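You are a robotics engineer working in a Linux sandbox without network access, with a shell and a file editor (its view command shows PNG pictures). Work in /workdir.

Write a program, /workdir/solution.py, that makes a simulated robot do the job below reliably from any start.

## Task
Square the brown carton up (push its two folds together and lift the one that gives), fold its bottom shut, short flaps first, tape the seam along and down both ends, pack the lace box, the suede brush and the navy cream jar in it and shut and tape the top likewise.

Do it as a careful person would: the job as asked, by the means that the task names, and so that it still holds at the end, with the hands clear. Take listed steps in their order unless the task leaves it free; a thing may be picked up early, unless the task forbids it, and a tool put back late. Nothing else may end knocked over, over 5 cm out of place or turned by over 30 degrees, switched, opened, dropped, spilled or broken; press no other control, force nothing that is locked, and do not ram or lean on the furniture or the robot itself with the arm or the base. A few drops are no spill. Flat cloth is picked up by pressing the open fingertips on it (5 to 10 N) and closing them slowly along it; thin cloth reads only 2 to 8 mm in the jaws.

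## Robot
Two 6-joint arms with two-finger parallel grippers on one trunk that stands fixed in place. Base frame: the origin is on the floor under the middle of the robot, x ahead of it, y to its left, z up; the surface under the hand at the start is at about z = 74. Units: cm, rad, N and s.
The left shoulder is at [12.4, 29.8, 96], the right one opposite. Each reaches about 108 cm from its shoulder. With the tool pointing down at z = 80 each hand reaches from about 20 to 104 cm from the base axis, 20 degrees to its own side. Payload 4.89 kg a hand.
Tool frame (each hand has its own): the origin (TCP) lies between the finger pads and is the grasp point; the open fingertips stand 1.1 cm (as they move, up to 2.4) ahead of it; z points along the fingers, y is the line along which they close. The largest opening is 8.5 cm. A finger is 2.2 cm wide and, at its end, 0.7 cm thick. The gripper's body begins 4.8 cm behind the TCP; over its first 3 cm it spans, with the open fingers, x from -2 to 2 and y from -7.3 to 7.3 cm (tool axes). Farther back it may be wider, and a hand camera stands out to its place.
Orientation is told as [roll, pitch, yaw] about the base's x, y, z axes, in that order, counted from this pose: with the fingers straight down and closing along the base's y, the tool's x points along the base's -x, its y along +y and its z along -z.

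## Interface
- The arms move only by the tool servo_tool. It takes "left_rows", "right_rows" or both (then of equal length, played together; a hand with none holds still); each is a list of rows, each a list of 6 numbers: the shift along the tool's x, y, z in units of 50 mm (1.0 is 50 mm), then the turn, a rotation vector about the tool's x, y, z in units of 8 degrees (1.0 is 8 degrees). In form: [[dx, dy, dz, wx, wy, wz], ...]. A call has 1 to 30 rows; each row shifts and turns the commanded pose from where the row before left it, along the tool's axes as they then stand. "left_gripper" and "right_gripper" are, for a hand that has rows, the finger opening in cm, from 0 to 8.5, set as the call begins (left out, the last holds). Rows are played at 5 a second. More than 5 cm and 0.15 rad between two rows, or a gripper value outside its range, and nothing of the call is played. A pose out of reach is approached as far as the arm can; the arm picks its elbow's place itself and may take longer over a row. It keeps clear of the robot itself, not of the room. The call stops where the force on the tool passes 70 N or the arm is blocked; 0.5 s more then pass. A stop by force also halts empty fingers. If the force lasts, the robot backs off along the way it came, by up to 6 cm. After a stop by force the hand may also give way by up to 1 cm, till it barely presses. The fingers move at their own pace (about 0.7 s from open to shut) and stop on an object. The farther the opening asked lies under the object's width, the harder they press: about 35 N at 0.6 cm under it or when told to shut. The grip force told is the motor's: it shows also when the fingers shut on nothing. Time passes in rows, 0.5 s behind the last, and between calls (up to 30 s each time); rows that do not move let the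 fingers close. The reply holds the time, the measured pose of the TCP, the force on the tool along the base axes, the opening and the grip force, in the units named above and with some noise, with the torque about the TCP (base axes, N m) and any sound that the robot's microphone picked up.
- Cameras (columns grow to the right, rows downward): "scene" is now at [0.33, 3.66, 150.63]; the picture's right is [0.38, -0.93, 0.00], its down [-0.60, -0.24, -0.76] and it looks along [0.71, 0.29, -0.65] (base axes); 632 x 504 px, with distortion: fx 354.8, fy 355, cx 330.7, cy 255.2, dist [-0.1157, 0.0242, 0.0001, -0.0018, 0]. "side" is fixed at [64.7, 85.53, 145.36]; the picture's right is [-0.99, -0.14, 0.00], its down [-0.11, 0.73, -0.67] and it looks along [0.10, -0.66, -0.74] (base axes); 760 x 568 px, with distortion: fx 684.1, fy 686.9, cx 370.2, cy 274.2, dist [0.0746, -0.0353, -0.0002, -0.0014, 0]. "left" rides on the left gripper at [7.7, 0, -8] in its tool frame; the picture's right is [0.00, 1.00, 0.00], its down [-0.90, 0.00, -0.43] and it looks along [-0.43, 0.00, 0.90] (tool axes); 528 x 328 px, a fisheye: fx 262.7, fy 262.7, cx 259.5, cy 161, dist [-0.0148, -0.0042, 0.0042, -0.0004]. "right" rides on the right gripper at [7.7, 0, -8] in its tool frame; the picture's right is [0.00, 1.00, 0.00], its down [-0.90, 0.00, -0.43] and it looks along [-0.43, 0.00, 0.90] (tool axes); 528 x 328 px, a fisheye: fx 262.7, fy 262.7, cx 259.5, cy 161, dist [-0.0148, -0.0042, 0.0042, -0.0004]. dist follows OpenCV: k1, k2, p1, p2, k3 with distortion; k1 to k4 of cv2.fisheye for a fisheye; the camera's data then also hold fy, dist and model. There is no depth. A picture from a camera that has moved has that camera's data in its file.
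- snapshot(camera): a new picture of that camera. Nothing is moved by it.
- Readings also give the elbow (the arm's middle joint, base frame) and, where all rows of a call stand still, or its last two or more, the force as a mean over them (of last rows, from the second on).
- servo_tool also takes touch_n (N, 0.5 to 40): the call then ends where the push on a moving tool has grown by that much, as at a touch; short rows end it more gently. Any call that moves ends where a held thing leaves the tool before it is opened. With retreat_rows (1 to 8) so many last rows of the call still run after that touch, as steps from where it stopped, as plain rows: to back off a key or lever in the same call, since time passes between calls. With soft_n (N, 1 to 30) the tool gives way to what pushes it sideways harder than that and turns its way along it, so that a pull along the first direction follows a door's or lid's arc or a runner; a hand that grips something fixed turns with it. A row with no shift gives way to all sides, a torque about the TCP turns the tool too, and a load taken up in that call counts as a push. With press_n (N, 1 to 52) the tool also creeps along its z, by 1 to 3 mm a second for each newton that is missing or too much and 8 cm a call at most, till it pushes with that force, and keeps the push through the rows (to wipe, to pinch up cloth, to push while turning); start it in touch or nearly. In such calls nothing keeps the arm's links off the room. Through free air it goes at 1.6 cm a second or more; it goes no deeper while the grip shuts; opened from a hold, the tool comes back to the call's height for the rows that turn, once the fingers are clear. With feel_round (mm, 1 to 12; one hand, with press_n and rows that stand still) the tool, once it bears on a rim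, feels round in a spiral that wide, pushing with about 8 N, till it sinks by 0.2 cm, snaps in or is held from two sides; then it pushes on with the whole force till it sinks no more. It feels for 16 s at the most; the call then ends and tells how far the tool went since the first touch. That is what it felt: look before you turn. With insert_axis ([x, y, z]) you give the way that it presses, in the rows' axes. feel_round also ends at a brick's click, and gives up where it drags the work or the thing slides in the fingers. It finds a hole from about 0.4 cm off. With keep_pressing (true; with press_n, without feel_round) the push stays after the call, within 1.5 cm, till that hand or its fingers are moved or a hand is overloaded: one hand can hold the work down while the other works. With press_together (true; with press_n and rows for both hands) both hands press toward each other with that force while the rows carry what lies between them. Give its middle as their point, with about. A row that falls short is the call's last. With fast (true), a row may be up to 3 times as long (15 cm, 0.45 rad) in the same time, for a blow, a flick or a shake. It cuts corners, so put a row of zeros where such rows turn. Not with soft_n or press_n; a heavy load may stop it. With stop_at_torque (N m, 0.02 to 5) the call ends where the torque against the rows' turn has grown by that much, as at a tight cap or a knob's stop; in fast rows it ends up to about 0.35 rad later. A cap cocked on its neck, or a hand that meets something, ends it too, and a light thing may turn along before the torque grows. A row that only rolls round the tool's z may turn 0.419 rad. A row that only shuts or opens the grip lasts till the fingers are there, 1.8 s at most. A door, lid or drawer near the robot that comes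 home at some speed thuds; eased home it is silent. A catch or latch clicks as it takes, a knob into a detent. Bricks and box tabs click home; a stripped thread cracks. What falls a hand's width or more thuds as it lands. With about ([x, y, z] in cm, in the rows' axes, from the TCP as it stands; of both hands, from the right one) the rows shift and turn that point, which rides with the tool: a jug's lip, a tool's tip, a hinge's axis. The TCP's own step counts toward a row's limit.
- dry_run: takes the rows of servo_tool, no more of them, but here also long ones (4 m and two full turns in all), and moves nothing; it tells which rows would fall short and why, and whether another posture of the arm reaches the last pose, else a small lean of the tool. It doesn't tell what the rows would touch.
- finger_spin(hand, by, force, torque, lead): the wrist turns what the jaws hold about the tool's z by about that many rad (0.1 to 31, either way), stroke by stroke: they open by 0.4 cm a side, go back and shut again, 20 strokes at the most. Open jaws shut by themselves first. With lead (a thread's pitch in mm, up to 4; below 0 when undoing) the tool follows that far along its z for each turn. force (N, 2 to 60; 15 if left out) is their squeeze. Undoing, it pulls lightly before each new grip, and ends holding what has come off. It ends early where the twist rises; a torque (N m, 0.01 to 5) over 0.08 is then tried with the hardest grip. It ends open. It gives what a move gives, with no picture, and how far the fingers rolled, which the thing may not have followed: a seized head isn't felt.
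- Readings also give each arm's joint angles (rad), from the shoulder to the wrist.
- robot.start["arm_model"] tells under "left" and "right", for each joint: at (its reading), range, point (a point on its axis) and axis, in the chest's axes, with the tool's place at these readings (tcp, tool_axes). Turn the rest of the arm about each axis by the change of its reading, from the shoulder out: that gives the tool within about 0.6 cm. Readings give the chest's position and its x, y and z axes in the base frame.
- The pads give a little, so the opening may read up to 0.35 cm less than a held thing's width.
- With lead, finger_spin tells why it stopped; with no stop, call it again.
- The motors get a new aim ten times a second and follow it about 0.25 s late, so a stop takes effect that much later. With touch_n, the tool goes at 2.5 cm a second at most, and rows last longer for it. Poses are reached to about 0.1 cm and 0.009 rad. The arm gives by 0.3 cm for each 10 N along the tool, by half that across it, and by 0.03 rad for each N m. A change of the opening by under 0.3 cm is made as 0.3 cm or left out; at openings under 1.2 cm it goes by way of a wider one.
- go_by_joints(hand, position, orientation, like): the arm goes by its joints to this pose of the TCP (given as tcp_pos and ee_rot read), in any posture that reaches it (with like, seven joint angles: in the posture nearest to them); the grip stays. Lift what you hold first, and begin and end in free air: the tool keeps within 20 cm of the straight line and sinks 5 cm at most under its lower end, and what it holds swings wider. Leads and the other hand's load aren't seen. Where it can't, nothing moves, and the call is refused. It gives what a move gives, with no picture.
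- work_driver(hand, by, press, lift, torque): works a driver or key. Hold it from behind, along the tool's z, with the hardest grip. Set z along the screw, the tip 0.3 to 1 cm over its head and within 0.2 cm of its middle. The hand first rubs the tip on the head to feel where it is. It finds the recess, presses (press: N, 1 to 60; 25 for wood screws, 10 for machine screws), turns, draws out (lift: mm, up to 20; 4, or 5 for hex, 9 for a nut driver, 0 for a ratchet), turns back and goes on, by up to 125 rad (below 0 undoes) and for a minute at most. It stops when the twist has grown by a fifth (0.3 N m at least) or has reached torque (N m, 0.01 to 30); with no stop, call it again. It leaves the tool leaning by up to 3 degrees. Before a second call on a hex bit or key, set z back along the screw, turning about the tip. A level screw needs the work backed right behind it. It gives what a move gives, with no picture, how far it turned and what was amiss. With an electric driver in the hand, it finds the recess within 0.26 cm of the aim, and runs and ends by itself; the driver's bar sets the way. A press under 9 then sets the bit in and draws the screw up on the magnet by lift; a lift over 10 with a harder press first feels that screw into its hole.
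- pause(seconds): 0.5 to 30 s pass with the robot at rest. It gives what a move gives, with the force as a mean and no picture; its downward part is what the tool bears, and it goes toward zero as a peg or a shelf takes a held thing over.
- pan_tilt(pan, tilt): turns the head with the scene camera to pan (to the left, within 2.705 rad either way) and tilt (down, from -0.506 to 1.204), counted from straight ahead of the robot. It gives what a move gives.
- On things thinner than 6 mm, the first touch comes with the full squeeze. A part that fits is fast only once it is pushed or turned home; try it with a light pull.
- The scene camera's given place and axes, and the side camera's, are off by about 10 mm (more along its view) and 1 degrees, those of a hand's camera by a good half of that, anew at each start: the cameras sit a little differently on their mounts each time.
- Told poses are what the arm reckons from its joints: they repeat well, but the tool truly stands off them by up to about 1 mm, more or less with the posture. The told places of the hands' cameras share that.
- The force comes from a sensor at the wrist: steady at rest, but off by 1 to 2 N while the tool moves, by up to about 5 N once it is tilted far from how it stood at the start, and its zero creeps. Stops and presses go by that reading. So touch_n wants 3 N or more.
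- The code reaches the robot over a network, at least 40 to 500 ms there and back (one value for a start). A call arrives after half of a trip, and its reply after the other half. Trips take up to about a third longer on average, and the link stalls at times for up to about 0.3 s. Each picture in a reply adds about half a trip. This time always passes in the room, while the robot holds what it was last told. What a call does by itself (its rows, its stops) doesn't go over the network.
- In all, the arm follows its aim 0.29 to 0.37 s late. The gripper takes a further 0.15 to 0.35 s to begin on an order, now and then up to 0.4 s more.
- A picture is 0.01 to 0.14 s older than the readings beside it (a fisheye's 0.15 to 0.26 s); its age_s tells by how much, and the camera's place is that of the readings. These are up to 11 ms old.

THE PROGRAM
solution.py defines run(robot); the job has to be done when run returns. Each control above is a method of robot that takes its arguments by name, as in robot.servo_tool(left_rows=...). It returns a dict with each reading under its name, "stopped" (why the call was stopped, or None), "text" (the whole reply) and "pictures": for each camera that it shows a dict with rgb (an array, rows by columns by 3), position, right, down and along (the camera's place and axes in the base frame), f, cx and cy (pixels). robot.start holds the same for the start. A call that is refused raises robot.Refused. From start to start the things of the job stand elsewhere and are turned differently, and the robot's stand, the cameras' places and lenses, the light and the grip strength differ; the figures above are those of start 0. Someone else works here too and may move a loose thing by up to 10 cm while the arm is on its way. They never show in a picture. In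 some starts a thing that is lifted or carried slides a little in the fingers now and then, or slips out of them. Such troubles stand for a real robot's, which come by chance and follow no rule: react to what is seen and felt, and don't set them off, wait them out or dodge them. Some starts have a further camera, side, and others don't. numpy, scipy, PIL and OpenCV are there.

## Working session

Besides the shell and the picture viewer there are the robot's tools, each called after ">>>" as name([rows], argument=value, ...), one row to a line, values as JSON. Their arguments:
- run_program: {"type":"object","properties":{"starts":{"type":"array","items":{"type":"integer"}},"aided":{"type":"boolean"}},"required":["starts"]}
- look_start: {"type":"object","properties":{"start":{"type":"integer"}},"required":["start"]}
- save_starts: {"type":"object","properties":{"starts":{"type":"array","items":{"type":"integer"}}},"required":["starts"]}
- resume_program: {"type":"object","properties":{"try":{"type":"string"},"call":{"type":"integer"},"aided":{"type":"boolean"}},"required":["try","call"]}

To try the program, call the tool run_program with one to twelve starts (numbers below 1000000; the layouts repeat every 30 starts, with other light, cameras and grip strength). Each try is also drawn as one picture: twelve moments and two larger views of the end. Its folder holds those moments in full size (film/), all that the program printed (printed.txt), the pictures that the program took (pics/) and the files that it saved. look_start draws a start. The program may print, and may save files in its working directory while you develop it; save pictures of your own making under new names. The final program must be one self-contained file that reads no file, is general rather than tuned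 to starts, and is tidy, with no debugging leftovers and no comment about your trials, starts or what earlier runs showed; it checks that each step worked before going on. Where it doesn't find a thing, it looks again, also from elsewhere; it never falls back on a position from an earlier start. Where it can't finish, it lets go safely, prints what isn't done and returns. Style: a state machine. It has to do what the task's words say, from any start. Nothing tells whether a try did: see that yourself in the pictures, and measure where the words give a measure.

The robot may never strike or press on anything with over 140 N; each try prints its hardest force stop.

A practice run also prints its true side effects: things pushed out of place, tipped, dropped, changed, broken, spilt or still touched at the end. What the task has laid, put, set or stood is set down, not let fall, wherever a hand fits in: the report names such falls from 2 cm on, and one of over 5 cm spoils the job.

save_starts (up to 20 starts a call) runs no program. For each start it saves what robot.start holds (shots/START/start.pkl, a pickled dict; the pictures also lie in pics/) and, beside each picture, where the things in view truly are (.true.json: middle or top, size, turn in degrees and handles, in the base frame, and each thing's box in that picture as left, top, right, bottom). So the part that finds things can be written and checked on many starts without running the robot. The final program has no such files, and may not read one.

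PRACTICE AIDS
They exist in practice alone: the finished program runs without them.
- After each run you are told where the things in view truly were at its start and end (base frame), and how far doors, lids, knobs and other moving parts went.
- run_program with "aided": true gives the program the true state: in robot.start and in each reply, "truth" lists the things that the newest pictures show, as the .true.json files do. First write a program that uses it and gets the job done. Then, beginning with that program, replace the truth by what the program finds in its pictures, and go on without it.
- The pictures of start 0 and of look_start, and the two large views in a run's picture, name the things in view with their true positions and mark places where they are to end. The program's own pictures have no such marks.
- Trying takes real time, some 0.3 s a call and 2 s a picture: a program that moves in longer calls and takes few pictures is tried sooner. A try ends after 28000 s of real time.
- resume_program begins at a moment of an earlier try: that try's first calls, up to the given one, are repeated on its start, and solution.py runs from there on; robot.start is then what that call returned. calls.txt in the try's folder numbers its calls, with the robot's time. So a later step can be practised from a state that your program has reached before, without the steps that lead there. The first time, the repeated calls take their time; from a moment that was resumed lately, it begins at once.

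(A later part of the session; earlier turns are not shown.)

```bash
cd /workdir; sed -n 1,470p src/e_job.py
```

```text
# ---------------------------------------------------------------- the job

PARKED = {'left': (vec(46, 52, 106), DOWN), 'right': (vec(46, -32, 106), DOWN)}
HOLDING = pointing(20, 25) @ rot(EZ, 10)
FOLDING = rot(EY, -15) @ rot(EX, -35) @ rot(EZ, -90) @ DOWN


class Job:
    """What is known of the bench, and one method for each state; each returns the next state."""

    def __init__(self, robot):
        self.rig = Rig(robot, self.obstacles)
        self.mounts = {hand: np.zeros(6) for hand in SIDE}
        self.furniture = [region(48, 140, -80, 90, 14), region(93, 140, -80, 90, 32), region(-50, 140, 84, 120, 120)]
        self.edge = self.station = self.carton = self.stance = self.view = self.latest = None
        self.things, self.lies, self.fallen = {}, {}, set()
        self.gun_home = self.gun_view = self.gun_slide = None
        self.holding_flaps, self.taped, self.unloaded = False, False, None
        self.end = 'bottom'
        self.packed, self.settled = set(), set()
        self.done = set()
        self.visits = Counter()

    # ------------------------------------------------------------ what is where

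    def obstacles(self, *without):
        blocks = self.furniture + ([] if self.carton is None or 'carton' in without else [self.carton])
        without += tuple(hold.name for hold in self.rig.held.values() if hold)
        for name, block in self.things.items():
            if name not in without:
                blocks = blocks + (gun_blocks(block) if name == GUN else [block])
        return blocks

    def inside(self, block):
        return self.stance == 'top open' and self.carton.distance(block.at(z=5)) < 0

    def base(self, block):
        """How thick the card is that an item lies on."""
        return 0.6 if self.inside(block) else 1.2 * (self.stance == 'flat' and block.gap(self.carton) < -0.5)

    def headroom(self, block):
        """How far a hand has to rise from an item before it can travel."""
        return 21 if self.inside(block) else 5.5 + 2 * (block.height > 5)

    def around(self, name, block):
        """What a hand has to keep clear of at a thing."""
        if name == GUN:  # it may have fallen on the cloth
            return [other for other in self.obstacles(GUN) if other is not self.furniture[CLOTH]]
        return self.obstacles('carton', name) + walls(self.carton) if self.inside(block) else self.obstacles(name)

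    def set_carton(self, stance, x, y, yaw=0.0):
        self.stance, self.carton = stance, Block(x, y, yaw, *STANCES[stance][:3])

    def picture(self, hand):
        self.latest = self.rig.picture(hand).mounted(self.mounts[hand])
        return self.latest

    def look(self, hand, target, distance, bearing=0, slant=0, spins=range(0, 360, 30)):
        """A picture of the target from as near the wished direction as the arm safely gets."""
        rig = self.rig
        wish = rot(rot(EZ, bearing) @ EY, slant) @ EZ
        ways = [(0, 0)] + list(itertools.product((10, 20, 30, 42, 55), range(0, 360, 30)))
        options = [(viewpoint(target, distance, lean, toward, spin), rot(rot(EZ, toward) @ EY, lean) @ EZ)
                   for lean, toward in ways for spin in spins]
        q = joints(hand, [pose for pose, _ in options], 1.0)
        effort = np.linalg.norm((q - joints(hand, [rig.aim[hand]], None)) * (1, 1, 1, 1, 1, 0.4), axis=1)
        cost = effort + 5 * np.array([np.linalg.norm(direction - wish) for _, direction in options])
        for index in np.argsort(np.nan_to_num(cost, nan=1e3))[:np.isfinite(cost).sum()]:
            pose, direction = options[index]
            sight = target + np.linspace(3, distance, 12)[:, None] * direction
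            hidden = self.carton is not None and self.carton.distance(target) > 1 > self.carton.distance(sight).min()
            if not hidden and q[index, 3] < 0.5 and rig.clearance(hand, q[index, None], hand_balls(8.5))[0] > 3:
                rig.travel(hand, pose, 8.5)
                return self.picture(hand)
        raise Trouble(f'the {hand} camera has no view of {target.round()}')

    def sight_carton(self, *stances):
        """Looks for the carton in one of the stances and notes where it is."""
        last = self.carton
        for bearing, slant, distance in ((180, 0, 28), (150, 25, 30), (210, 25, 36)):
            distance += 8 * (stances[0] == 'flat')
            view = self.look('left', last.at(z=STANCES[stances[0]][2]), distance, bearing, slant,
                             last.yaw + vec(-20, 0, 20, 160, 200))
            area, yaws = last._replace(length=26, width=26), last.yaw + np.arange(-36, 37, 6)
            fits = {stance: locate([view], carton_shape(stance), area, yaws, 1.4) for stance in stances}
            stance, fit = max(fits.items(), key=lambda pair: pair[1].support)
            unmoved = stance == self.stance and math.dist(fit[:2], last[:2]) < 1 and abs(fit.yaw - last.yaw) < 4
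            if fit.support > (0.4 if unmoved and slant else 0.6):  # bent flaps spoil a part of the outline
                self.set_carton(stance, *fit[:3])
                self.view = view
                return self.carton
        raise Trouble(f'the carton is not seen {stances[0]}')

    def recognise(self, name, views, area):
        """Notes where a thing is, and how it lies, if the views show it within the area."""
        lies, taken = [GUN_LIE] if name == GUN else ITEMS[name].lies[:1], []
        if name in ITEMS and (name in self.fallen or area is self.carton):
            lies, taken = ITEMS[name].lies, [self.things[other] for other in earlier_items(name)]
        elif name in self.fallen:
            lies = FALLEN_GUN
        fits = [(locate(views, lie.shape, area, lie.yaws, taken=taken), lie) for lie in lies]
        fit, lie = max(fits, key=lambda pair: pair[0].support - pair[1].least_support)
        if fit.support > lie.least_support:
            self.things[name], self.lies[name] = Block(*fit[:3], *lie.size), lie
        return bool(fit.support > lie.least_support)

    def bench(self, name):
        """The part of the table where a thing may lie."""
        if name == GUN:
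            return region(self.edge - 10, self.edge + 52, -45 if name in self.fallen else 35, 90)
        return region(self.edge, self.edge + 44, -25, 60)

    def find(self, name):
        """Looks closely at a thing: where it was last, then from other sides, then all over the table."""
        def look_into_carton(bearing, slant):
            view = self.look('left', self.carton.at(z=self.carton.height), 21, bearing, slant / 2.5)
            return self.recognise(name, [view], self.carton)

        def look_at(target, *way):
            hand = 'right' if target[1] < -8 and not self.holding_flaps else 'left'
            if not self.holding_flaps:
                self.park(OTHER[hand])
            return self.look(hand, target, *way)

        def seen_closely(bearing, slant, again=True):
            last = self.things[name]
            if self.inside(last):
                return look_into_carton(bearing, slant)
            target = last.at(-4 * (name == GUN), 0, last.height)
            distance, size = (32, 50) if name == GUN else (25, 28)
            view = look_at(target, distance, bearing, slant)
            if not self.recognise(name, [view], Block(*target[:2], 0, size, size, 0)):
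                return False
            now = self.things[name]
            centred = math.dist(target[:2], now.at(-4 * (name == GUN))[:2]) < 4
            return centred or not again or seen_closely(180, 0, False)

        if name in self.things and any(seen_closely(*way) for way in ((180, 0), (120, 25), (240, 25))):
            return self.things[name]
        if name in ITEMS and self.stance == 'top open' and look_into_carton(180, 0):
            return self.things[name]
        for x, y in ((12, 0), (30, 5), (30, 35), (15, 58), (35, 65), (20, -22)):
            view = look_at(vec(self.edge + x, y, TABLE), 36)
            if self.recognise(name, [view], self.bench(name)) and seen_closely(180, 0):
                return self.things[name]
        raise Trouble(f'the {name} is not found')

    def park(self, hand):
        if np.linalg.norm(self.rig.pose(hand)[0] - PARKED[hand][0]) > 3:
            self.rig.travel(hand, PARKED[hand], 8.5)

    # ------------------------------------------------------------ finding everything

    def survey(self):
        """Finds the bench and the things on it, and the true places of the cameras from the flat carton."""
        stops = {'left': (((76, 34), 42, 20, 180, 0), ((80, 52), 38, 10, 180, -90),
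                          ((80, 22), 38, 8, 180, -165), ((84, 10), 34, 15, 170, 100)),
                 'right': (((78, 16), 40, 25, 215, 20), ((78, 16), 38, 15, 230, -120), ((78, 20), 38, 20, 240, 110))}
        views, fits, again = {}, {}, self.visits['survey'] - 1
        for hand in ('right', 'left'):
            self.park(OTHER[hand])
            views[hand] = []
            for target, distance, slant, bearing, spin in stops[hand]:
                self.rig.travel(hand, viewpoint(vec(*target, TABLE), distance + 2 * again, slant + 4 * again, bearing, spin))
                views[hand].append(self.rig.picture(hand))
            shape = carton_shape('flat')
            rough = locate(views[hand], shape, region(58, 102, 8, 50), range(-45, 46, 5), 1.6)
            self.mounts[hand] = np.zeros(6)
            fits[hand] = refine(views[hand], shape, np.array(rough[:3]), (2, 1.2, 0.7, 0.5), self.mounts[hand])
            if fits[hand].support < 0.65:
                raise Trouble(f'the {hand} camera does not show the flat carton')
        self.edge, contrast = table_edge(views['left'] + views['right'])
        if contrast < 2.5:
            raise Trouble('the edge of the table is not seen')
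        mat = mat_edge(views['left'] + views['right'], self.edge)
        self.furniture = surroundings(self.edge, mat)
        self.set_carton('flat', *fits['left'][:3])
        for name in (*ITEMS, GUN):
            if not self.recognise(name, views['left'], self.bench(name)):
                self.find(name)
        self.station = work_place(self.edge, mat)
        return 'align'

    # ------------------------------------------------------------ making room

    def way_to_berth(self, flat):
        """The steps that take the flat carton square to the table's edge, where both arms reach its folds."""
        x, gun = self.edge + 4.5, gun_blocks(self.things[GUN])

        def way_to(y):
            return [flat._replace(x=flat.x + (x - flat.x) * k, y=flat.y + (y - flat.y) * k, yaw=flat.yaw * (1 - k))
                    for k in np.linspace(0.125, 1, 8)]

        def room(way, blocks):
            """The gap to the blocks at the end of a way, less by what the way comes nearer to them."""
            gaps = np.minimum([[step.gap(block) for block in blocks] for step in (flat, *way)], 1)
            return gaps[-1].min() + (gaps.min(0) - gaps[[0, -1]].min(0)).min()

        def merit(y):
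            way, fingers = way_to(y), region(x - 4, x + 4, y + 20, y + 23.5)
            return (room(way, [self.things[name] for name in ITEMS]) + 3 * min(room(way, gun), *map(fingers.gap, gun))
                    - 0.05 * abs(y - self.station[1] - 3))

        return way_to(max(np.arange(20, 42, 0.5), key=merit))

    def align(self):
        """Draws the flat carton to its berth under the fingertips of both hands."""
        rig = self.rig
        flat = self.sight_carton('flat')
        way = self.way_to_berth(flat)
        goal = way[-1]
        if abs(goal.x - flat.x) < 1.5 and abs(goal.y - flat.y) < 2.5 and abs(flat.yaw) < 3:
            return 'gather'
        for name, block in self.things.items():
            if name in ITEMS and min(step.gap(block) for step in way) < min(0.3, flat.gap(block) - 0.2):
                self.find(name)
                if not (self.relocate(name, way) or self.pull(name, way)):
                    raise Trouble(f'there is no way to move the {name} out of the way')
                self.park('right')
                return 'align'
        touch = {'left': ((-1.5, 12, 1.1), rot(EY, -10) @ DOWN), 'right': ((-1.5, -13, 1.3), rot(EZ, 40) @ rot(EY, -30) @ DOWN)}

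        def tips(block, height):
            return {hand: shifted(fingertip(block.at(*at), axes), 0, 0, height) for hand, (at, axes) in touch.items()}

        for hand, pose in tips(flat, 6).items():
            rig.travel(hand, pose, 0)
        rig.move(**tips(flat, 0.5), rest=3)
        for hand in SIDE:
            rig.press(hand, -EZ, 6, 1.6, rig.force(hand))
        depth = {hand: rig.aim[hand][0][2] - pose[0][2] for hand, pose in tips(flat, 0).items()}
        lag = 0.6 * unit(goal.at() - flat.at() + 1e-3)
        rig.move(**{hand: shifted(pose, *lag[:2], depth[hand]) for hand, pose in tips(goal, 0).items()}, step=1.2, rest=2)
        self.carton = goal
        rig.move(**tips(goal, 7))
        self.park('right')
        return 'align'

    def way_in(self, block, pose):
        """The poses that lead to an item: along the fingers or, into the carton, straight down."""
        if self.inside(block):
            return [shifted(pose, 0, 0, up) for up in (self.headroom(block), 15, 11, 8, 5, 2.5, 0)]
        return [backed(pose, back) for back in (7, 3, 0)]

    def grasps(self, block, hands, tilts, blocks, margin=0.0, wrist=0.0):
        """The ways to take or leave an item that are in reach and clear of the blocks, best first."""
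        options, found = list(itertools.product(range(0, 360, 15 if block.length < 5 else 180), tilts)), {}
        poses = [on_item(block, spin, tilt, self.base(block)) for spin, tilt in options]
        ways = [self.way_in(block, pose) + [shifted(pose, 0, 0, 5.5)] for pose in poses]
        for hand, play in itertools.product(hands, (2.8, 1.4, 0.9)[:2 + self.inside(block)]):
            gaps, heights = (self.rig.clearances(hand, ways, block.width + play, solids, 0.5 + margin)
                             for solids in (blocks, [TABLETOP]))
            for index in np.flatnonzero(np.minimum(gaps - margin / 2, heights) > 0.2):
                grasp = Grasp(hand, *options[index], block.width + play)
                twist = abs(joints(hand, [poses[index]])[0, 5] - wrist)
                askew = abs(wrap(grasp.spin, 90)) / 15 * (block.length > block.width)
                cost = abs(grasp.tilt) / 20 + 0.3 * twist + askew - play + 0.5 * (hand == 'right') - min(gaps[index], 2)
                if askew < play:
                    found.setdefault(grasp[:3], (cost, grasp))
        return [grasp for _, grasp in sorted(found.values())]

    def packing_grasps(self, name, block, margin=0.0):
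        """The ways to take an item when its turn comes, with the open carton standing by."""
        carton = Block(*self.station, 0.0, *STANCES['top open'][:3]) if self.stance == 'flat' else self.carton
        blocks = self.obstacles('carton', name, *earlier_items(name)) + [carton._replace(length=19.5, width=26.5)]
        blocks = self.around(name, block) if self.inside(block) else blocks
        return self.grasps(block, ['left'], [ITEMS[name].tilt], blocks, margin, math.radians(ITEMS[name].spin))

    def well_placed(self, name, block, margin=0.0):
        """Whether an item is out of the way of the work on the carton and can be taken for packing."""
        x, y = self.station
        zones = [region(x - 30, x + 11.5, y - 19.5, y + 25)]
        if self.stance == 'flat':
            zones += [region(x - 30, self.carton.x + 7.5, min(self.carton.y - 26.5, y - 22), y), self.carton]
        return all(block.gap(zone) > margin for zone in zones) and bool(self.packing_grasps(name, block, margin))

    def relocate(self, name, reserved=()):
        """Carries an item to a free place beside or behind the carton. Tells whether there is a way."""
        block, blocks = self.things[name], self.obstacles(name) + list(reserved)
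        ways = {}
        for grasp in self.grasps(block, SIDE, range(-55, 36, 5), self.around(name, block)):
            ways.setdefault((grasp.hand, grasp.tilt), grasp)
        yaws = range(0, 180 if block.length > block.width else 1, 30)
        spots = [block._replace(x=x, y=y, yaw=yaw) for x in self.edge + np.arange(7, 37, 1.5) for y in range(-10, 50, 2)
                 for yaw in yaws if ways and math.dist((x, y), SHOULDER[:2]) < 94]
        spots.sort(key=lambda spot: math.dist(spot[:2], block[:2]) + math.dist(spot[:2], SHOULDER[:2]))
        for for_good, spot in itertools.product((True, False)[:1 + bool(reserved)], spots):
            if (all(spot.gap(other) > (3.2 if other.height < 5 else 2) for other in blocks)
                    and (not for_good or self.well_placed(name, spot, 0.8))):
                for grasp in ways.values():
                    for there in self.grasps(spot, [grasp.hand], [grasp.tilt], blocks):
                        self.packed.discard(name)
                        self.pick(name, grasp)
                        self.put(there.hand, on_item(spot, there.spin, there.tilt, 0), there.opening)
                        self.things[name] = spot
                        return True
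        return False

    def pull_ends(self, name, blocks):
        """The places that a thing can be slid to, those where it can be taken first."""
        block = self.things[name]
        goal = self.slot(name)[:2] if self.inside(block) else SHOULDER[:2]
        ends = []
        for length, bearing in itertools.product((10, 6, 3, 1.5), range(0, 360, 20)):
            trail = [block._replace(x=block.x + k * length * cos(bearing), y=block.y + k * length * sin(bearing))
                     for k in (0.3, 0.55, 0.8, 1)]
            end = trail[-1]
            if end.x > self.edge + 5 and all(part.gap(other) > min(0.3, block.gap(other) - 0.1)
                                             for part in trail for other in blocks):
                if self.lies[name] is ON_EDGE:  # drawn sideways, the gun lies down
                    stuck = length * abs(sin(bearing - block.yaw)) < 5.5
                else:
                    stuck = not self.grasps(self.handle(end) if name == GUN else end, ['left'], range(-30, 31, 10), blocks, 0.6)
                off = math.dist(end[:2], goal)
                if not stuck or off < math.dist(block[:2], goal) - 1.5:
                    ends.append((stuck, off, end))
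        return [end for _, _, end in sorted(ends)]

    def pull(self, name, reserved=(), hand='left'):
        """Slides a thing under the shut fingers toward a place where it can be taken. Tells whether there is a way."""
        rig, block = self.rig, self.things[name]
        blocks, spare = self.around(name, block), (block.length - block.width) / 2
        outward = math.degrees(math.atan2(*(block.at() - SHOULDER * (1, SIDE[hand], 1))[1::-1]))
        starts = [fingertip(block.at(along, 0, self.base(block) + block.height),
                            pointing(outward + swerve, dip) @ rot(EZ, spin))
                  for along in ((3,) if name == GUN else (0, spare, -spare))
                  for swerve in sorted(range(-150, 181, 30), key=abs)
                  for dip in (60, 70, 80, 50, 40, 32, 22) for spin in (0, 14, -14, 90, -90, 180)]
        rises = np.linspace(0, self.headroom(block) - 2, 7)
        gaps = rig.clearances(hand, [[shifted(start, 0, 0, up) for up in rises] for start in starts], 0, blocks, 0.4)
        starts = [start for start, gap in zip(starts, gaps) if gap > 0.4]
        ends = self.pull_ends(name, blocks) if starts else []
        for end in [end for end in ends if all(end.gap(other) > 0.5 for other in reserved)]:
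            shift = end.at() - block.at()
            ways = [[shifted(start, *shift / 2)] + [shifted(start, *shift[:2], up) for up in rises] for start in starts]
            for index in np.flatnonzero(rig.clearances(hand, ways, 0, blocks + [TABLETOP], 0.4) > 0.4):
                start = starts[index]
                self.park(OTHER[hand])
                rig.travel(hand, shifted(start, 0, 0, rises[-1]), 0)
                zero = rig.feel(hand)
                rig.move(**{hand: shifted(start, 0, 0, -1.5)}, step=0.5, touch_n=4)
                rig.feel(hand)
                rig.press(hand, -EZ, 9 if name == GUN else 4.5, 1.5, zero)
                rig.move(**{hand: shifted(rig.aim[hand], *shift)}, step=0.8, rest=2)
                self.things[name] = end
                rig.move(**{hand: ways[index][-1]}, step=2)
                rig.grip(hand, 8.5)
                return True
        return False

    def gather(self):
        """Moves the items that lie in the way, or too far off to be packed past the standing carton."""
        misplaced = [name for name in ITEMS if not self.well_placed(name, self.things[name])]
        if not misplaced:
            return 'square'
        for action, name in itertools.product((self.relocate, self.pull), sorted(misplaced, key=lambda name: self.things[name].x)):
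            if self.well_placed(name, self.find(name)) or action(name):
                self.park('right')
                self.find(name)
                return 'gather'
        raise Trouble(f'there is no way to move the {misplaced[0]}')

    # ------------------------------------------------------------ taking and putting

    def pick(self, name, grasp, part=None):
        """Takes an item, or a thing by a part of it, and lifts it clear."""
        rig, hand, block = self.rig, grasp.hand, part or self.things[name]
        self.park(OTHER[hand])
        pose, headroom = on_item(block, grasp.spin, grasp.tilt, self.base(block)), self.headroom(block)
        rig.travel(hand, self.way_in(block, pose)[0], grasp.opening)
        if not part and refine([self.picture(hand)], self.lies[name].shape, np.array(block[:3]), (0.8,)).support < 0.4:
            raise Trouble(f'the {name} is no longer where it was')
        if rig.move(**{hand: pose}, step=0.5, touch_n=10):
            pose = shifted(rig.aim[hand], 0, 0, 0.5)
            if name not in self.fallen:  # one that has fallen may lie on top of something
                raise Trouble(f'the fingers meet something beside the {name}')
            rig.move(**{hand: pose})
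        rig.grip(hand, min(block.width, block.height) - 1.2)
        if min(abs(rig.opening(hand) - size) for size in (block.width, block.height)) > 0.75:
            rig.grip(hand, grasp.opening)
            raise Trouble(f'the {name} is not in the fingers')
        self.note_hold(name, hand, pose, grasp.opening, headroom)
        rig.move(**{hand: shifted(pose, 0, 0, headroom)}, step=1.5)

    def note_hold(self, name, hand, pose, opening, headroom):
        block = self.things[name]
        if name == GUN:
            balls = GUN_BALLS * (1, self.gun_side(), 1, 1)
        else:
            balls = [(x * (block.length - block.width) / 2, 0, self.base(block) + block.height / 2,
                      max(block.width, block.height) / 2 + 0.2) for x in (-1, 0, 1)]
        balls = np.array([(*(block.at(*middle) - pose[0]) @ pose[1], radius) for *middle, radius in balls])
        self.rig.held[hand] = Hold(name, self.rig.opening(hand), balls, pose, opening, headroom)

    def put(self, hand, pose, opening, headroom=5.5, slack=1.6):
        """Lowers a held thing till it stands, lets go and draws the hand back."""
        rig = self.rig
        rig.travel(hand, shifted(pose, 0, 0, headroom))
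        rig.move(**{hand: shifted(pose, 0, 0, -1.5)}, step=0.5, touch_n=5)
        if rig.pose(hand)[0][2] > pose[0][2] + slack:
            raise Trouble(f'the {rig.held[hand].name} meets something on its way down')
        rig.held[hand] = None
        rig.grip(hand, opening)
        rig.move(**{hand: shifted(pose, 0, 0, headroom)}, step=2)

    def put_back(self, hand):
        _, _, _, pose, opening, headroom = self.rig.held[hand]
        if pose is None:  # the gun, held for taping
            self.rig.travel(hand, shifted(self.on_gun(self.gun_home, vec(0, 0, 0)), 0, 0, 7))
            self.watch_gun()
            pose, self.things[GUN] = self.on_gun(self.gun_home, vec(0, 0, 0)), self.gun_home
        self.put(hand, pose, opening, headroom, math.inf)

    # ------------------------------------------------------------ squaring and turning the carton

    def square(self):
        """Pushes the two folds together, lifts the one that gives and bends the walls past upright."""
        rig = self.rig
        flat = self.sight_carton('flat')
        if abs(flat.x - self.edge - 4.5) > 2 or abs(flat.yaw) > 4:
            return 'align'
        stop, fold = flat.at(0, 20.45, 0.15), flat.at(0, -20.45, 0.9)
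        rig.travel('left', two_fingers('left', stop + (0, 0.7, 7), 0), 6)
        rig.travel('right', one_jaw(fold + (0, -0.9, 7), 25), 8.5)
        if rig.move(left=two_fingers('left', stop + (0, 0.7, 1.5), 0), right=one_jaw(fold + (0, -0.9, 1.5), 25), touch_n=12):
            raise Trouble('a hand meets something beside the folds', 'gather')
        rig.move(left=two_fingers('left', stop + (0, 0.7, 0), 0), right=one_jaw(fold + (0, -0.9, 0), 25), step=0.5, rest=3)
        zero = rig.force('right')
        rig.move(left=two_fingers('left', stop - (0, 0.3, 0), 0), right=one_jaw(fold + (0, 0.7, 0), 25), step=0.5, rest=3)
        if (zero - rig.force('right'))[1] < 3:
            raise Trouble('the folds are not between the fingers')
        slide = stop[1] - 12 - self.station[1]

        def raised(angle):
            part = float(np.clip((angle - 30) / 50, 0, 1))
            shift = vec(0, -slide * part, 0)
            return (two_fingers('left', stop + shift + (0, -0.3, 1.1 * part), 34 * part),
                    one_jaw(fold + shift + (0, 16.9 - 16.2 * cos(angle), 15.3 * sin(angle)), 25 + angle / 4.5))

        def bent(angle, deeper=0.0):
            hinge = vec(flat.x, self.station[1] - 12, TABLE + 0.3)
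            return shifted(on_corner(hinge, angle, 90 - angle / 2, min(30, angle / 2 - 32)), 0, 0, -deeper)

        left, right = map(list, zip(*map(raised, range(5, 101, 5))))
        self.set_carton('squared', flat.x, self.station[1])
        rig.move(left=left, right=right + [bent(102)], step=1, turn=4, rest=3)
        rig.press('right', -EZ, 16, 2.5, zero)
        deeper = (bent(102)[0] - rig.aim['right'][0])[2]
        rig.move(left=[shifted(rig.aim['left'], 0, 3, 1.5), shifted(rig.aim['left'], -6, 16, 20)])
        rig.move(right=[bent(angle, deeper * (127 - angle) / 25) for angle in (108, 114, 119, 124)], step=1.5)
        stopped = rig.move(right=[bent(angle) for angle in range(127, 151, 4)], step=0.4, touch_n=15)
        rig.move(right=[bent(angle) for angle in range(132, 91, -5)], step=1.5)
        rig.move(right=[shifted(rig.aim['right'], 0, -2, 1.5), shifted(rig.aim['right'], -3, -10, 6)], step=1.5)
        self.sight_carton('squared', 'flat')
        if not stopped or self.stance != 'squared':
            raise Trouble('the carton has not opened', 'square' if self.stance == 'flat' else 'stand')
        self.done.add('square the carton up')
        return 'stand'

    def tip(self, after, x):
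        """Takes the carton by its ends between both hands and turns its near side up."""
        rig, carton = self.rig, self.carton
        start, end = carton.at(STANCES[self.stance][3], 0, STANCES[self.stance][4]), vec(x, self.station[1], TABLE + STANCES[after][4])
        offset = vec(0, 0, 0) if self.stance == 'bottom shut' else vec(-0.5, 0, 1.0)

        def hands(angle, gap, lift):
            part = angle / 90
            middle = start + (end - start) * part
```

```bash
cd /workdir; sed -n 470,930p src/e_job.py
```

```text
            middle = start + (end - start) * part
            middle[2] = TABLE + lift + (start[2] - TABLE) * cos(angle) + (end[2] - TABLE) * sin(angle)
            turn = rot(EZ, carton.yaw * (1 - part)) @ rot(EY, angle)
            return {hand: two_fingers(hand, middle + turn @ (offset + (0, side * (12.3 + gap), 0)), 32, turn @ rot(EY, -70))
                    for hand, side in SIDE.items()}

        for hand, pose in hands(0, 5, 3).items():
            rig.travel(hand, pose, 6)
        rig.move(**hands(0, 3.5, 0), rest=3)
        zero = {hand: rig.force(hand) for hand in SIDE}

        def squeeze():
            return sum((rig.force(hand) - zero[hand])[1] * side for hand, side in SIDE.items()) / 2

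        gap = -0.2
        rig.move(**hands(0, gap, 0), step=0.6, rest=3)
        while squeeze() < 8 and gap > -1.2:
            gap -= max(0.1, (10 - squeeze()) * 0.035)
            rig.move(**hands(0, gap, 0), rest=3)
        if squeeze() < 8:
            rig.move(**hands(0, 4, 0))
            raise Trouble('the carton is not between the hands')
        way = [hands(angle, gap, 1.5) for angle in range(0, 91, 6)]
        rig.move(**{hand: [poses[hand] for poses in way] for hand in SIDE}, step=2.2, rest=3)
        rig.move(**hands(90, gap, -1.2), step=0.3, touch_n=4)
        rig.move(**{hand: [shifted(rig.aim[hand], 0, side * out, up) for out, up in ((1.5, 0), (5, 2))]
                    for hand, side in SIDE.items()}, step=1)
        self.set_carton(after, x - STANCES[after][3], self.station[1])

    def stand(self):
        """Stands the squared carton on its top flaps."""
        self.sight_carton('squared', 'bottom open')
        if self.stance == 'squared':
            self.tip('bottom open', self.station[0])
        return 'short_flaps'

    def lay_over(self):
        """First half of turning the carton upright."""
        self.sight_carton('bottom shut')
        self.tip('on its side', self.edge + 7)
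        return 'set_upright'

    def set_upright(self):
        self.sight_carton('on its side')
        self.tip('top open', self.station[0])
        self.end = 'top'
        return 'pack'

    # ------------------------------------------------------------ flaps

    def rim(self):
        return STANCES[self.end + ' open'][4] + HALF_WALL

    def short_flaps(self):
        """Bends both short flaps far in, so that they spring back to lie flat."""
        rig = self.rig
        carton = self.sight_carton(self.end + ' open', self.end + ' half shut')
        turn = rot(EZ, carton.yaw)

        def pose(hand, angle):
            side = SIDE[hand]
            axes = (turn @ rot(EY, -18 * (hand == 'right')) @ rot(EX, -side * np.interp(angle, [100, 150, 175], [25, 14, 4]))
                    @ rot(EZ, -side * 90) @ DOWN)
            return on_flap(carton.at(2, side * 12.1, self.rim() - 0.4), -side * turn @ EY, angle,
                           np.interp(angle, [90, 150], [5.5, 4.5]), axes)

        for hand in SIDE:
            rig.travel(hand, shifted(pose(hand, -30), 0, SIDE[hand], 2), 0)
        rig.move(**{hand: [pose(hand, angle) for angle in np.linspace(-15, 165, 20)] for hand in SIDE}, step=1.5, rest=3)
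        behind = max(np.linalg.norm(rig.pose(hand)[0] - rig.aim[hand][0]) for hand in SIDE)
        rig.move(**{hand: [pose(hand, 145), pose(hand, 125), pose(hand, 100), shifted(pose(hand, 80), 0, 0, 3),
                           shifted(pose(hand, 80), -3, 9 * side, 6)] for hand, side in SIDE.items()}, step=2)
        if behind > 1.2:
            raise Trouble('a short flap does not fold in')
        return 'long_flaps'

    def long_flaps(self):
        """Folds both long flaps down and leaves the right hand holding them."""
        rig = self.rig
        self.release_flaps()
        self.park('right')
        carton = self.sight_carton(self.end + ' half shut', self.end + ' shut')
        turn, rim = rot(EZ, carton.yaw), self.rim()
        self.set_carton(self.end + ' half shut', *carton[:3])

        def hands(angle):
            radius = np.interp(angle, [-15, 15], [7.1, 6.5])
            return {'left': on_flap(carton.at(8.7, 1, rim), -turn @ EX, angle, radius, turn @ FOLDING),
                    'right': on_flap(carton.at(-8.7, 1, rim), turn @ EX, angle, 6.5, turn @ HOLDING)}

        def sweep(*angles):
            return {hand: [hands(angle)[hand] for angle in np.linspace(*angles)] for hand in SIDE}

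        rig.travel('right', shifted(hands(-20)['right'], -2, -2, 2), 0)
        rig.travel('left', shifted(hands(-20)['left'], 1, 8, 4), 0)
        rig.move(**hands(-20), step=2, rest=3)
        self.unloaded = rig.force('right')
        if rig.move(**sweep(-15, 65, 11), step=0.5, touch_n=17):
            rig.move(**{hand: shifted(rig.aim[hand], 2.5 * side, 0, 0) for hand, side in SIDE.items()}, step=1)
            raise Trouble('the long flaps jam', 'short_flaps')
        rig.move(**sweep(72, 88, 3), step=1, rest=2)
        rig.move(right=[fingertip(carton.at(x, y, rim + 0.8), turn @ HOLDING) for x, y in ((-1, 1), (1.8, 1.5))],
                 left=shifted(hands(90)['left'], *(4 * turn @ EY)), step=1.2, rest=3)
        self.hold_flaps()
        self.set_carton(self.end + ' shut', *carton[:3])
        rig.move(left=[shifted(rig.aim['left'], 0, 3, 4), shifted(rig.aim['left'], -2, 12, 8)])
        rig.grip('left', 8.5)
        return 'take_gun'

    def hold_flaps(self):
        self.holding_flaps = True
        self.rig.press('right', -EZ, 12, 3, self.unloaded)

    def release_flaps(self):
        rig = self.rig
        if self.holding_flaps:
            self.holding_flaps = False
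            rig.move(right=[shifted(rig.aim['right'], 0, 0, 3), shifted(rig.aim['right'], -8, -8, 8)], step=2)

    # ------------------------------------------------------------ tape

    def on_gun(self, gun, pivot):
        """The pose that holds the lying gun, turned about a point of it if the wrist's range asks for that."""
        for turn in range(25):
            axes = rot(EZ, gun.yaw - turn)
            pose = self.despite_slide((gun.at(*pivot) + axes @ (GUN_GRIP - pivot), axes @ GUN_TOOL))
            if reachable('left', [pose, shifted(pose, -2, 0, 8)]):
                return pose
        raise Trouble('the handle of the tape gun is out of reach')

    def grasp_gun(self, gun):
        rig = self.rig
        self.gun_slide = np.zeros(3), np.eye(3)
        pose = self.on_gun(gun, GUN_GRIP)
        rig.travel('left', shifted(pose, -2, 0, 8), 6)
        fit = refine([self.picture('left')], GUN_SHAPE, np.array(gun[:3]), (0.8, 0.5))
        if fit.support < 0.4 or math.dist(fit[:2], gun[:2]) > 1:
            raise Trouble('the tape gun is no longer where it was')
        if rig.move(left=[shifted(pose, 0, 0, 4), pose], step=0.5, touch_n=10):
            raise Trouble('the fingers meet something beside the handle of the tape gun')
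        rig.grip('left', 0)
        if abs(rig.opening('left') - 2.2) > 0.5:
            rig.grip('left', 6)
            raise Trouble('the tape gun is not in the fingers')
        self.gun_home, self.taped = gun, False
        rig.held['left'] = Hold(GUN, rig.opening('left'), np.c_[in_hand(GUN_BALLS), GUN_BALLS[:, 3]], None, 6, 5.5)
        rig.move(left=shifted(pose, 0, 0, 0.6), rest=2)
        self.gun_view = self.picture('left')
        rig.move(left=shifted(pose, 0, 0, 7), step=1.5)

    def watch_gun(self, most=180):
        """Looks how far the gun has slid in the jaws since it was grasped."""
        self.gun_slide = shift, turn = slide(self.gun_view, self.picture('left'), 'red', in_hand(GUN_MARKS))
        balls = np.c_[in_hand(GUN_BALLS) @ turn.T + shift, GUN_BALLS[:, 3]]
        self.rig.held['left'] = self.rig.held['left']._replace(balls=balls)
        if turn[0, 0] < cos(most):
            raise Trouble('the tape gun has turned in the fingers')

    def despite_slide(self, pose):
        shift, turn = self.gun_slide
        return pose[0] - pose[1] @ turn.T @ shift, pose[1] @ turn.T

    def take_gun(self):
        if self.gun_home:
            return 'return_gun'
        self.hold_flaps()
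        self.sight_carton(self.end + ' shut')
        self.grasp_gun(self.find(GUN))
        return 'tape'

    def with_gun(self, along, height, lean, aside=0.0):
        """The pose that has the roller's axis at a place over the seam; the gun leans toward the far end."""
        carton = self.carton
        turn = rot(EZ, carton.yaw)
        nose, flank = turn @ vec(0, -sin(lean), -cos(lean)), -turn @ EX
        axes = np.column_stack([nose, np.cross(flank, nose), flank])
        roller = carton.at(aside, along, carton.height + height)
        return self.despite_slide((roller - axes @ (GUN_ROLLER - GUN_GRIP), axes @ GUN_TOOL))

    def tape(self):
        """Rolls one strip up the right end, along the seam and down the left end, and cuts it."""
        rig, carton = self.rig, self.carton
        seam = rot(EZ, carton.yaw) @ EY
        zeros = {}
        rig.travel('left', self.with_gun(12, 8, 55, 7))
        self.watch_gun(8)
        for along, lean in ((12, 55), (0, 25), (-12, 5)):
            rig.move(left=self.with_gun(along, 7, lean, 7), step=3, rest=4)
            zeros[lean] = rig.force('left')
        rig.move(left=[self.with_gun(-16, 5, -8, 5), self.with_gun(-17.5, 2, -18), self.with_gun(-15.5, -5.5, -20)], step=2.5, rest=4)
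        zeros[-20] = rig.force('left')
        rig.sync('left')
        self.watch_gun()

        def roll(direction, stops, reach):
            """Presses the roller on and rolls it through the stops."""
            depth = 0.0
            for along, height, lean in stops:
                pose = self.with_gun(along, height, lean)
                rig.move(left=shifted(pose, *(depth * direction)), step=1.2, turn=3, rest=3)
                zero = [np.interp(lean, sorted(zeros), [zeros[key][axis] for key in sorted(zeros)]) for axis in range(3)]
                rig.press('left', direction, 7, reach, np.array(zero))
                depth = (rig.aim['left'][0] - pose[0]) @ direction

        rig.heard.clear()
        roll(seam, [(-14.2, height, -20) for height in (-5.5, -3, -0.2)], 3.5)
        rig.move(left=[self.with_gun(*stop) for stop in ((-12.9, 1.2, -18), (-12.3, 2.1, -12), (-11.3, 2.1, 0))], step=1, turn=3)
        roll(-EZ, [(-11, 1.5, 5), (-9, 1.5, 12)], 3)
        if not any('rip' in sound for sound in rig.heard):
            raise Trouble('no tape comes off the roll')
        axes = rig.aim['right'][1]
        rig.move(right=[shifted(rig.aim['right'], -1, -0.5, 1.8), fingertip(carton.at(-5.5, 0, carton.height + 1), axes),
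                        fingertip(carton.at(-5.5, 0, carton.height), axes)], step=2, rest=3)
        self.hold_flaps()
        roll(-EZ, [(along, 1.0, np.interp(along, [-11, -4, 11.3], [5, 25, 55])) for along in (-9, -4, 1, 6, 11.3)], 3)
        rig.move(left=[self.with_gun(*stop, 55) for stop in ((12.2, 1.1), (13.3, 0.9), (14, 0.1))], step=1)
        roll(-seam, [(14, -0.8, 55), (14, -3, 55), (14, -5.5, 55)], 3.5)
        depth = rig.aim['left'][0] - self.with_gun(14, -5.5, 55)[0]
        for lean in (47, 43, 40, 37):
            if not any('snap' in sound for sound in rig.heard):
                rig.move(left=shifted(self.with_gun(14, -5.5, lean), *depth), turn=2, rest=3)
        self.taped = True
        rig.move(left=[self.with_gun(16, -5.5, 42), self.with_gun(19, -2, 38)], step=1.5)
        return 'return_gun'

    def return_gun(self):
        """Lays the gun back and sees that it lies as it did; one that has fallen is brought back step by step."""
        if self.rig.held['left']:
            self.put_back('left')
        if GUN in self.fallen:
            self.park('left')
            self.release_flaps()
        gun, home = self.find(GUN), self.gun_home
        lie, near = self.lies[GUN], math.dist(gun[:2], home[:2]) < 2.5 and abs(wrap(gun.yaw - home.yaw)) < 12
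        if lie is not OVERTURNED and lie is not ON_EDGE and near:
            self.gun_home = None
            self.fallen.discard(GUN)
            return 'inspect' if self.taped else 'take_gun' if self.holding_flaps else 'long_flaps'
        way = lie is OVERTURNED and self.way_to_roll(gun)
        if GUN not in self.fallen:
            self.fallen.add(GUN)
        elif way:
            self.turn_gun_over(*way)
        elif not (lie is not ON_EDGE and self.carry_gun() or any(self.pull(GUN, hand=hand) for hand in SIDE)):
            raise Trouble('there is no way to bring the tape gun back')
        return 'return_gun'

    def gun_side(self):
        return -1 if self.lies[GUN] is OVERTURNED else 1

    def handle(self, gun, along=-7):
        """A part of the handle of the lying gun, to be taken like an item."""
        return Block(*gun.at(along, -1.8 * self.gun_side())[:2], gun.yaw, 8, 2.2, 5.2)

    def carry_gun(self):
        """Carries the gun to its place or else to the table's edge, handle out. Tells whether there is a way."""
        gun, view = self.things[GUN], self.latest
        others = self.around(GUN, gun)

        def on_cloth(along):
            points = [self.handle(gun, along).at(x, y, 3) for x in (-1, 0, 1) for y in (-2.8, -2, 2, 2.8)]
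            return view.sample(view.likeness('green'), np.array(points))[0].mean() > 0.15

        def grasps(place, along):
            return self.grasps(self.handle(place, along), SIDE, range(-50, 51, 10), others + gun_blocks(place)[1:])

        spots = [gun._replace(x=self.edge + 4, y=y, yaw=0) for y in range(10, -30, -2)]
        spots = [spot for spot in spots if all(spot.gap(other) > 2 for other in others)]
        spots = [self.gun_home] + spots if self.gun_side() > 0 else list(filter(self.way_to_roll, spots))
        here = {along: grasps(gun, along) for along in (-7, -9, -11, -13) if not on_cloth(along)}
        for spot, along in itertools.product(spots, filter(here.get, here)):
            there = {grasp[:3] for grasp in grasps(spot, along)}
            for grasp in [grasp for grasp in here[along] if grasp[:3] in there]:
                self.pick(GUN, grasp, self.handle(gun, along))
                self.put(grasp.hand, on_item(self.handle(spot, along), grasp.spin, grasp.tilt, 0), grasp.opening, 7.5, 4)
                self.things[GUN] = spot
                return True
        return False

    def way_to_roll(self, gun):
        """A hand and its poses for rolling the gun over by a handle that juts over the table's edge."""
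        grip, others = self.handle(gun, -12.3).at(z=2.9), self.around(GUN, gun)
        rolling = [(grip + 8 * EZ, pointing(gun.yaw, 0) @ rot(EZ, roll)) for roll in range(90, 271, 15)]
        way_in, way_out = ([backed(pose, 6), shifted(backed(pose, 6), 0, 0, -8), shifted(pose, 0, 0, -8)]
                           for pose in (rolling[0], rolling[-1]))
        landing = gun._replace(y=gun.y + 3.6)
        for hand in SIDE:
            if (grip[0] < self.edge - 6 and all(landing.gap(other) > 0.5 for other in others)
                    and self.rig.clearances(hand, [way_in + rolling + way_out], 7, others, 0.3)[0] > 1):
                return hand, way_in, rolling, way_out[::-1], landing

    def turn_gun_over(self, hand, way_in, rolling, way_out, landing):
        rig = self.rig
        self.park(OTHER[hand])
        rig.travel(hand, way_in[0], 7)
        rig.move(**{hand: way_in[1]}, step=3)
        blocked = rig.move(**{hand: way_in[2]}, step=0.5, touch_n=6)
        rig.grip(hand, 0)
        if blocked or abs(rig.opening(hand) - 3.2) > 0.7:
            rig.move(**{hand: way_in[1::-1]}, step=1, grip={hand: 7})
            raise Trouble('the tape gun is not in the fingers')
        self.note_hold(GUN, hand, way_in[2], 7, 8)
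        rig.move(**{hand: rolling + [shifted(way_out[0], 0, 0, 2)]}, step=2)
        rig.move(**{hand: shifted(way_out[0], 0, 0, -1)}, step=0.5, touch_n=4)
        rig.held[hand], self.things[GUN] = None, landing
        rig.grip(hand, 7)
        rig.move(**{hand: way_out[1:]}, step=2)

    def inspect(self):
        """Checks that the flaps stay shut and that the strip lies along the seam and down both ends."""
        self.release_flaps()
        carton = self.sight_carton(self.end + ' shut')
        views = [self.view]
        for hand, side in SIDE.items():
            views.append(self.look(hand, carton.at(0, 9 * side, carton.height), 27, 90 * side + carton.yaw, 42))
            self.park(hand)
        parts = [('seam', views, [carton.at(x, y, carton.height) for x in (-0.9, 0.9) for y in np.arange(-11.5, 11.6, 0.5)])]
        parts += [(hand + ' end', [view], [carton.at(0, 12.3 * side, carton.height - down) for down in np.arange(0.5, 3.6, 0.25)])
                  for (hand, side), view in zip(SIDE.items(), views[1:])]
        for part, sights, points in parts:
            taped = np.max([np.prod(view.sample(view.likeness('orange'), np.array(points)), axis=0) for view in sights], axis=0)
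            if np.mean(taped > 0.35) < 0.85:
                raise Trouble(f'there is no tape on the {part}', 'long_flaps')
        self.done |= {f'fold the {self.end} shut', f'tape the {self.end}'}
        return 'lay_over' if self.end == 'bottom' else 'finish'

    # ------------------------------------------------------------ packing

    def slot(self, name):
        x, y, _ = self.carton.at(*ITEMS[name].slot)
        return self.things[name]._replace(x=x, y=y, yaw=self.carton.yaw)

    def crowds(self, name, other):
        """Whether an item takes up the slot of another or the room that the fingers need there."""
        block, slot = self.things[name], self.slot(other)
        return name != other and (block.gap(slot) < -1.5 or not self.grasps(slot, ['left'], [ITEMS[other].tilt], [block], -0.3))

    def in_the_way(self, name):
        """Whether an item in the carton hinders a short flap or an item that is still to be packed."""
        block, carton = self.things[name], self.carton
        if block.length < 5:
            block = block._replace(yaw=carton.yaw)
        across = np.abs((block.corners() - carton[:2]) @ rot(EZ, carton.yaw)[:2, 1]).max()
        swing = math.sqrt(FLAP ** 2 - (self.rim() - 1.2 - block.height) ** 2)
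        return across + swing > 11.8 or any(self.crowds(name, other) for other in ITEMS if other not in self.packed)

    def set_in(self, name, grasp):
        self.packed.discard(name)
        self.pick(name, grasp)
        slot, item = self.slot(name), ITEMS[name]
        pose = on_item(slot, item.spin, item.tilt, self.base(slot))
        self.put('left', pose, self.rig.held['left'].width + 1.1, self.headroom(slot))
        self.things[name] = slot
        self.packed.add(name)
        self.rig.grip('left', 8.5)

    def pack(self):
        """Sees how the things in the carton lie, and sets the next item down in its slot."""
        self.park('right')
        carton = self.sight_carton('top open')
        for name in [name for name in ITEMS if self.inside(self.things[name])]:
            if not (self.recognise(name, [self.view], carton) or name in self.packed):
                self.find(name)
        waiting = [name for name in ITEMS
                   if name not in self.settled and (name not in self.packed or self.in_the_way(name))]
        if not waiting:
            self.done |= {'pack the ' + name for name in ITEMS}
            return 'short_flaps'
        name = min(waiting, key=lambda name: any(self.crowds(other, name) for other in ITEMS))
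        block = self.find(name)
        inside, grasps = self.inside(block), self.packing_grasps(name, block)
        self.visits[name] += inside
        hopeful = not inside or self.visits[name] <= MOST_REPACKS
        if hopeful and grasps:
            self.set_in(name, grasps[0])
        elif not (hopeful and (not inside or self.in_the_way(name)) and (self.relocate(name) or self.pull(name))):
            if not inside:
                raise Trouble(f'there is no way to take the {name}')
            print(f'pack: the {name} stays as it lies in the carton')
            self.packed.add(name)
            self.settled.add(name)
        return 'pack'

    def finish(self):
        """Lets go of everything and takes both hands away."""
        self.release_flaps()
        for hand in SIDE:
            if self.rig.held[hand]:
                self.put_back(hand)
            self.park(hand)

    # ------------------------------------------------------------ when something goes wrong

    def draw_back(self, hand):
        """Lifts a hand off the things on the table."""
        rig = self.rig
        rig.sync(hand)
        things = self.obstacles()[len(self.furniture):]
        for _ in range(8 if things else 0):
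            steps = [shifted(rig.aim[hand], -back, 0, up) for back, up in ((0, 3), (2, 2), (3, 0))]
            steps = [step for step in steps if reachable(hand, [step], 0)]
            if not steps or rig.clearance(hand, joints(hand, [rig.aim[hand]], None), rig.balls(hand), things)[0] > 1.5:
                break
            rig.move(**{hand: steps[0]}, step=1.5)

    def recover(self):
        """Takes the hands clear, but for one that holds the flaps, and puts back what they still hold."""
        rig = self.rig
        for hand in filter(rig.lost, SIDE):
            name, rig.held[hand] = rig.held[hand].name, None
            x, y, _ = rig.pose(hand)[0] + (12 * (name == GUN), 0, 0)
            self.things[name] = self.things[name]._replace(x=x, y=y)
            self.fallen |= {GUN, *ITEMS} if name == GUN else {name}
        for hand in ['left'] if self.holding_flaps else SIDE:
            self.draw_back(hand)
        for hand in SIDE:
            if rig.held[hand]:
                self.put_back(hand)
        if not self.holding_flaps:
            try:
                self.park('right')
            except Trouble:
                self.park('left')
                self.park('right')


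Grasp = namedtuple('Grasp', 'hand spin tilt opening')
STEPS = ['square the carton up', 'fold the bottom shut', 'tape the bottom', *('pack the ' + name for name in ITEMS),
         'fold the top shut', 'tape the top']
AFTER_TROUBLE = {'tape': 'take_gun'}
MOST_TROUBLES, MOST_VISITS, MOST_REPACKS = 8, 24, 5


def work(job, state):
    """Runs the states, with a recovery after each trouble, till the job is done or has to be given up."""
    troubles, troubled = Counter(), False
    while state:
        job.visits[state] += 1
        try:
            if troubled:
                job.recover()
            troubled, state = False, getattr(job, state)()
        except Trouble as trouble:
            print(f'{state}: {trouble}')
            troubles[state] += 1
            troubled, state = True, trouble.then or AFTER_TROUBLE.get(state, state)
        if state and (troubles[state] >= MOST_TROUBLES or job.visits[state] >= MOST_VISITS):
            state = None if state == 'finish' else 'finish'
    missing = [step for step in STEPS if step not in job.done]
    print('Not done: ' + ', '.join(missing) if missing else 'All done.')


def run(robot):
    work(Job(robot), 'survey')
```

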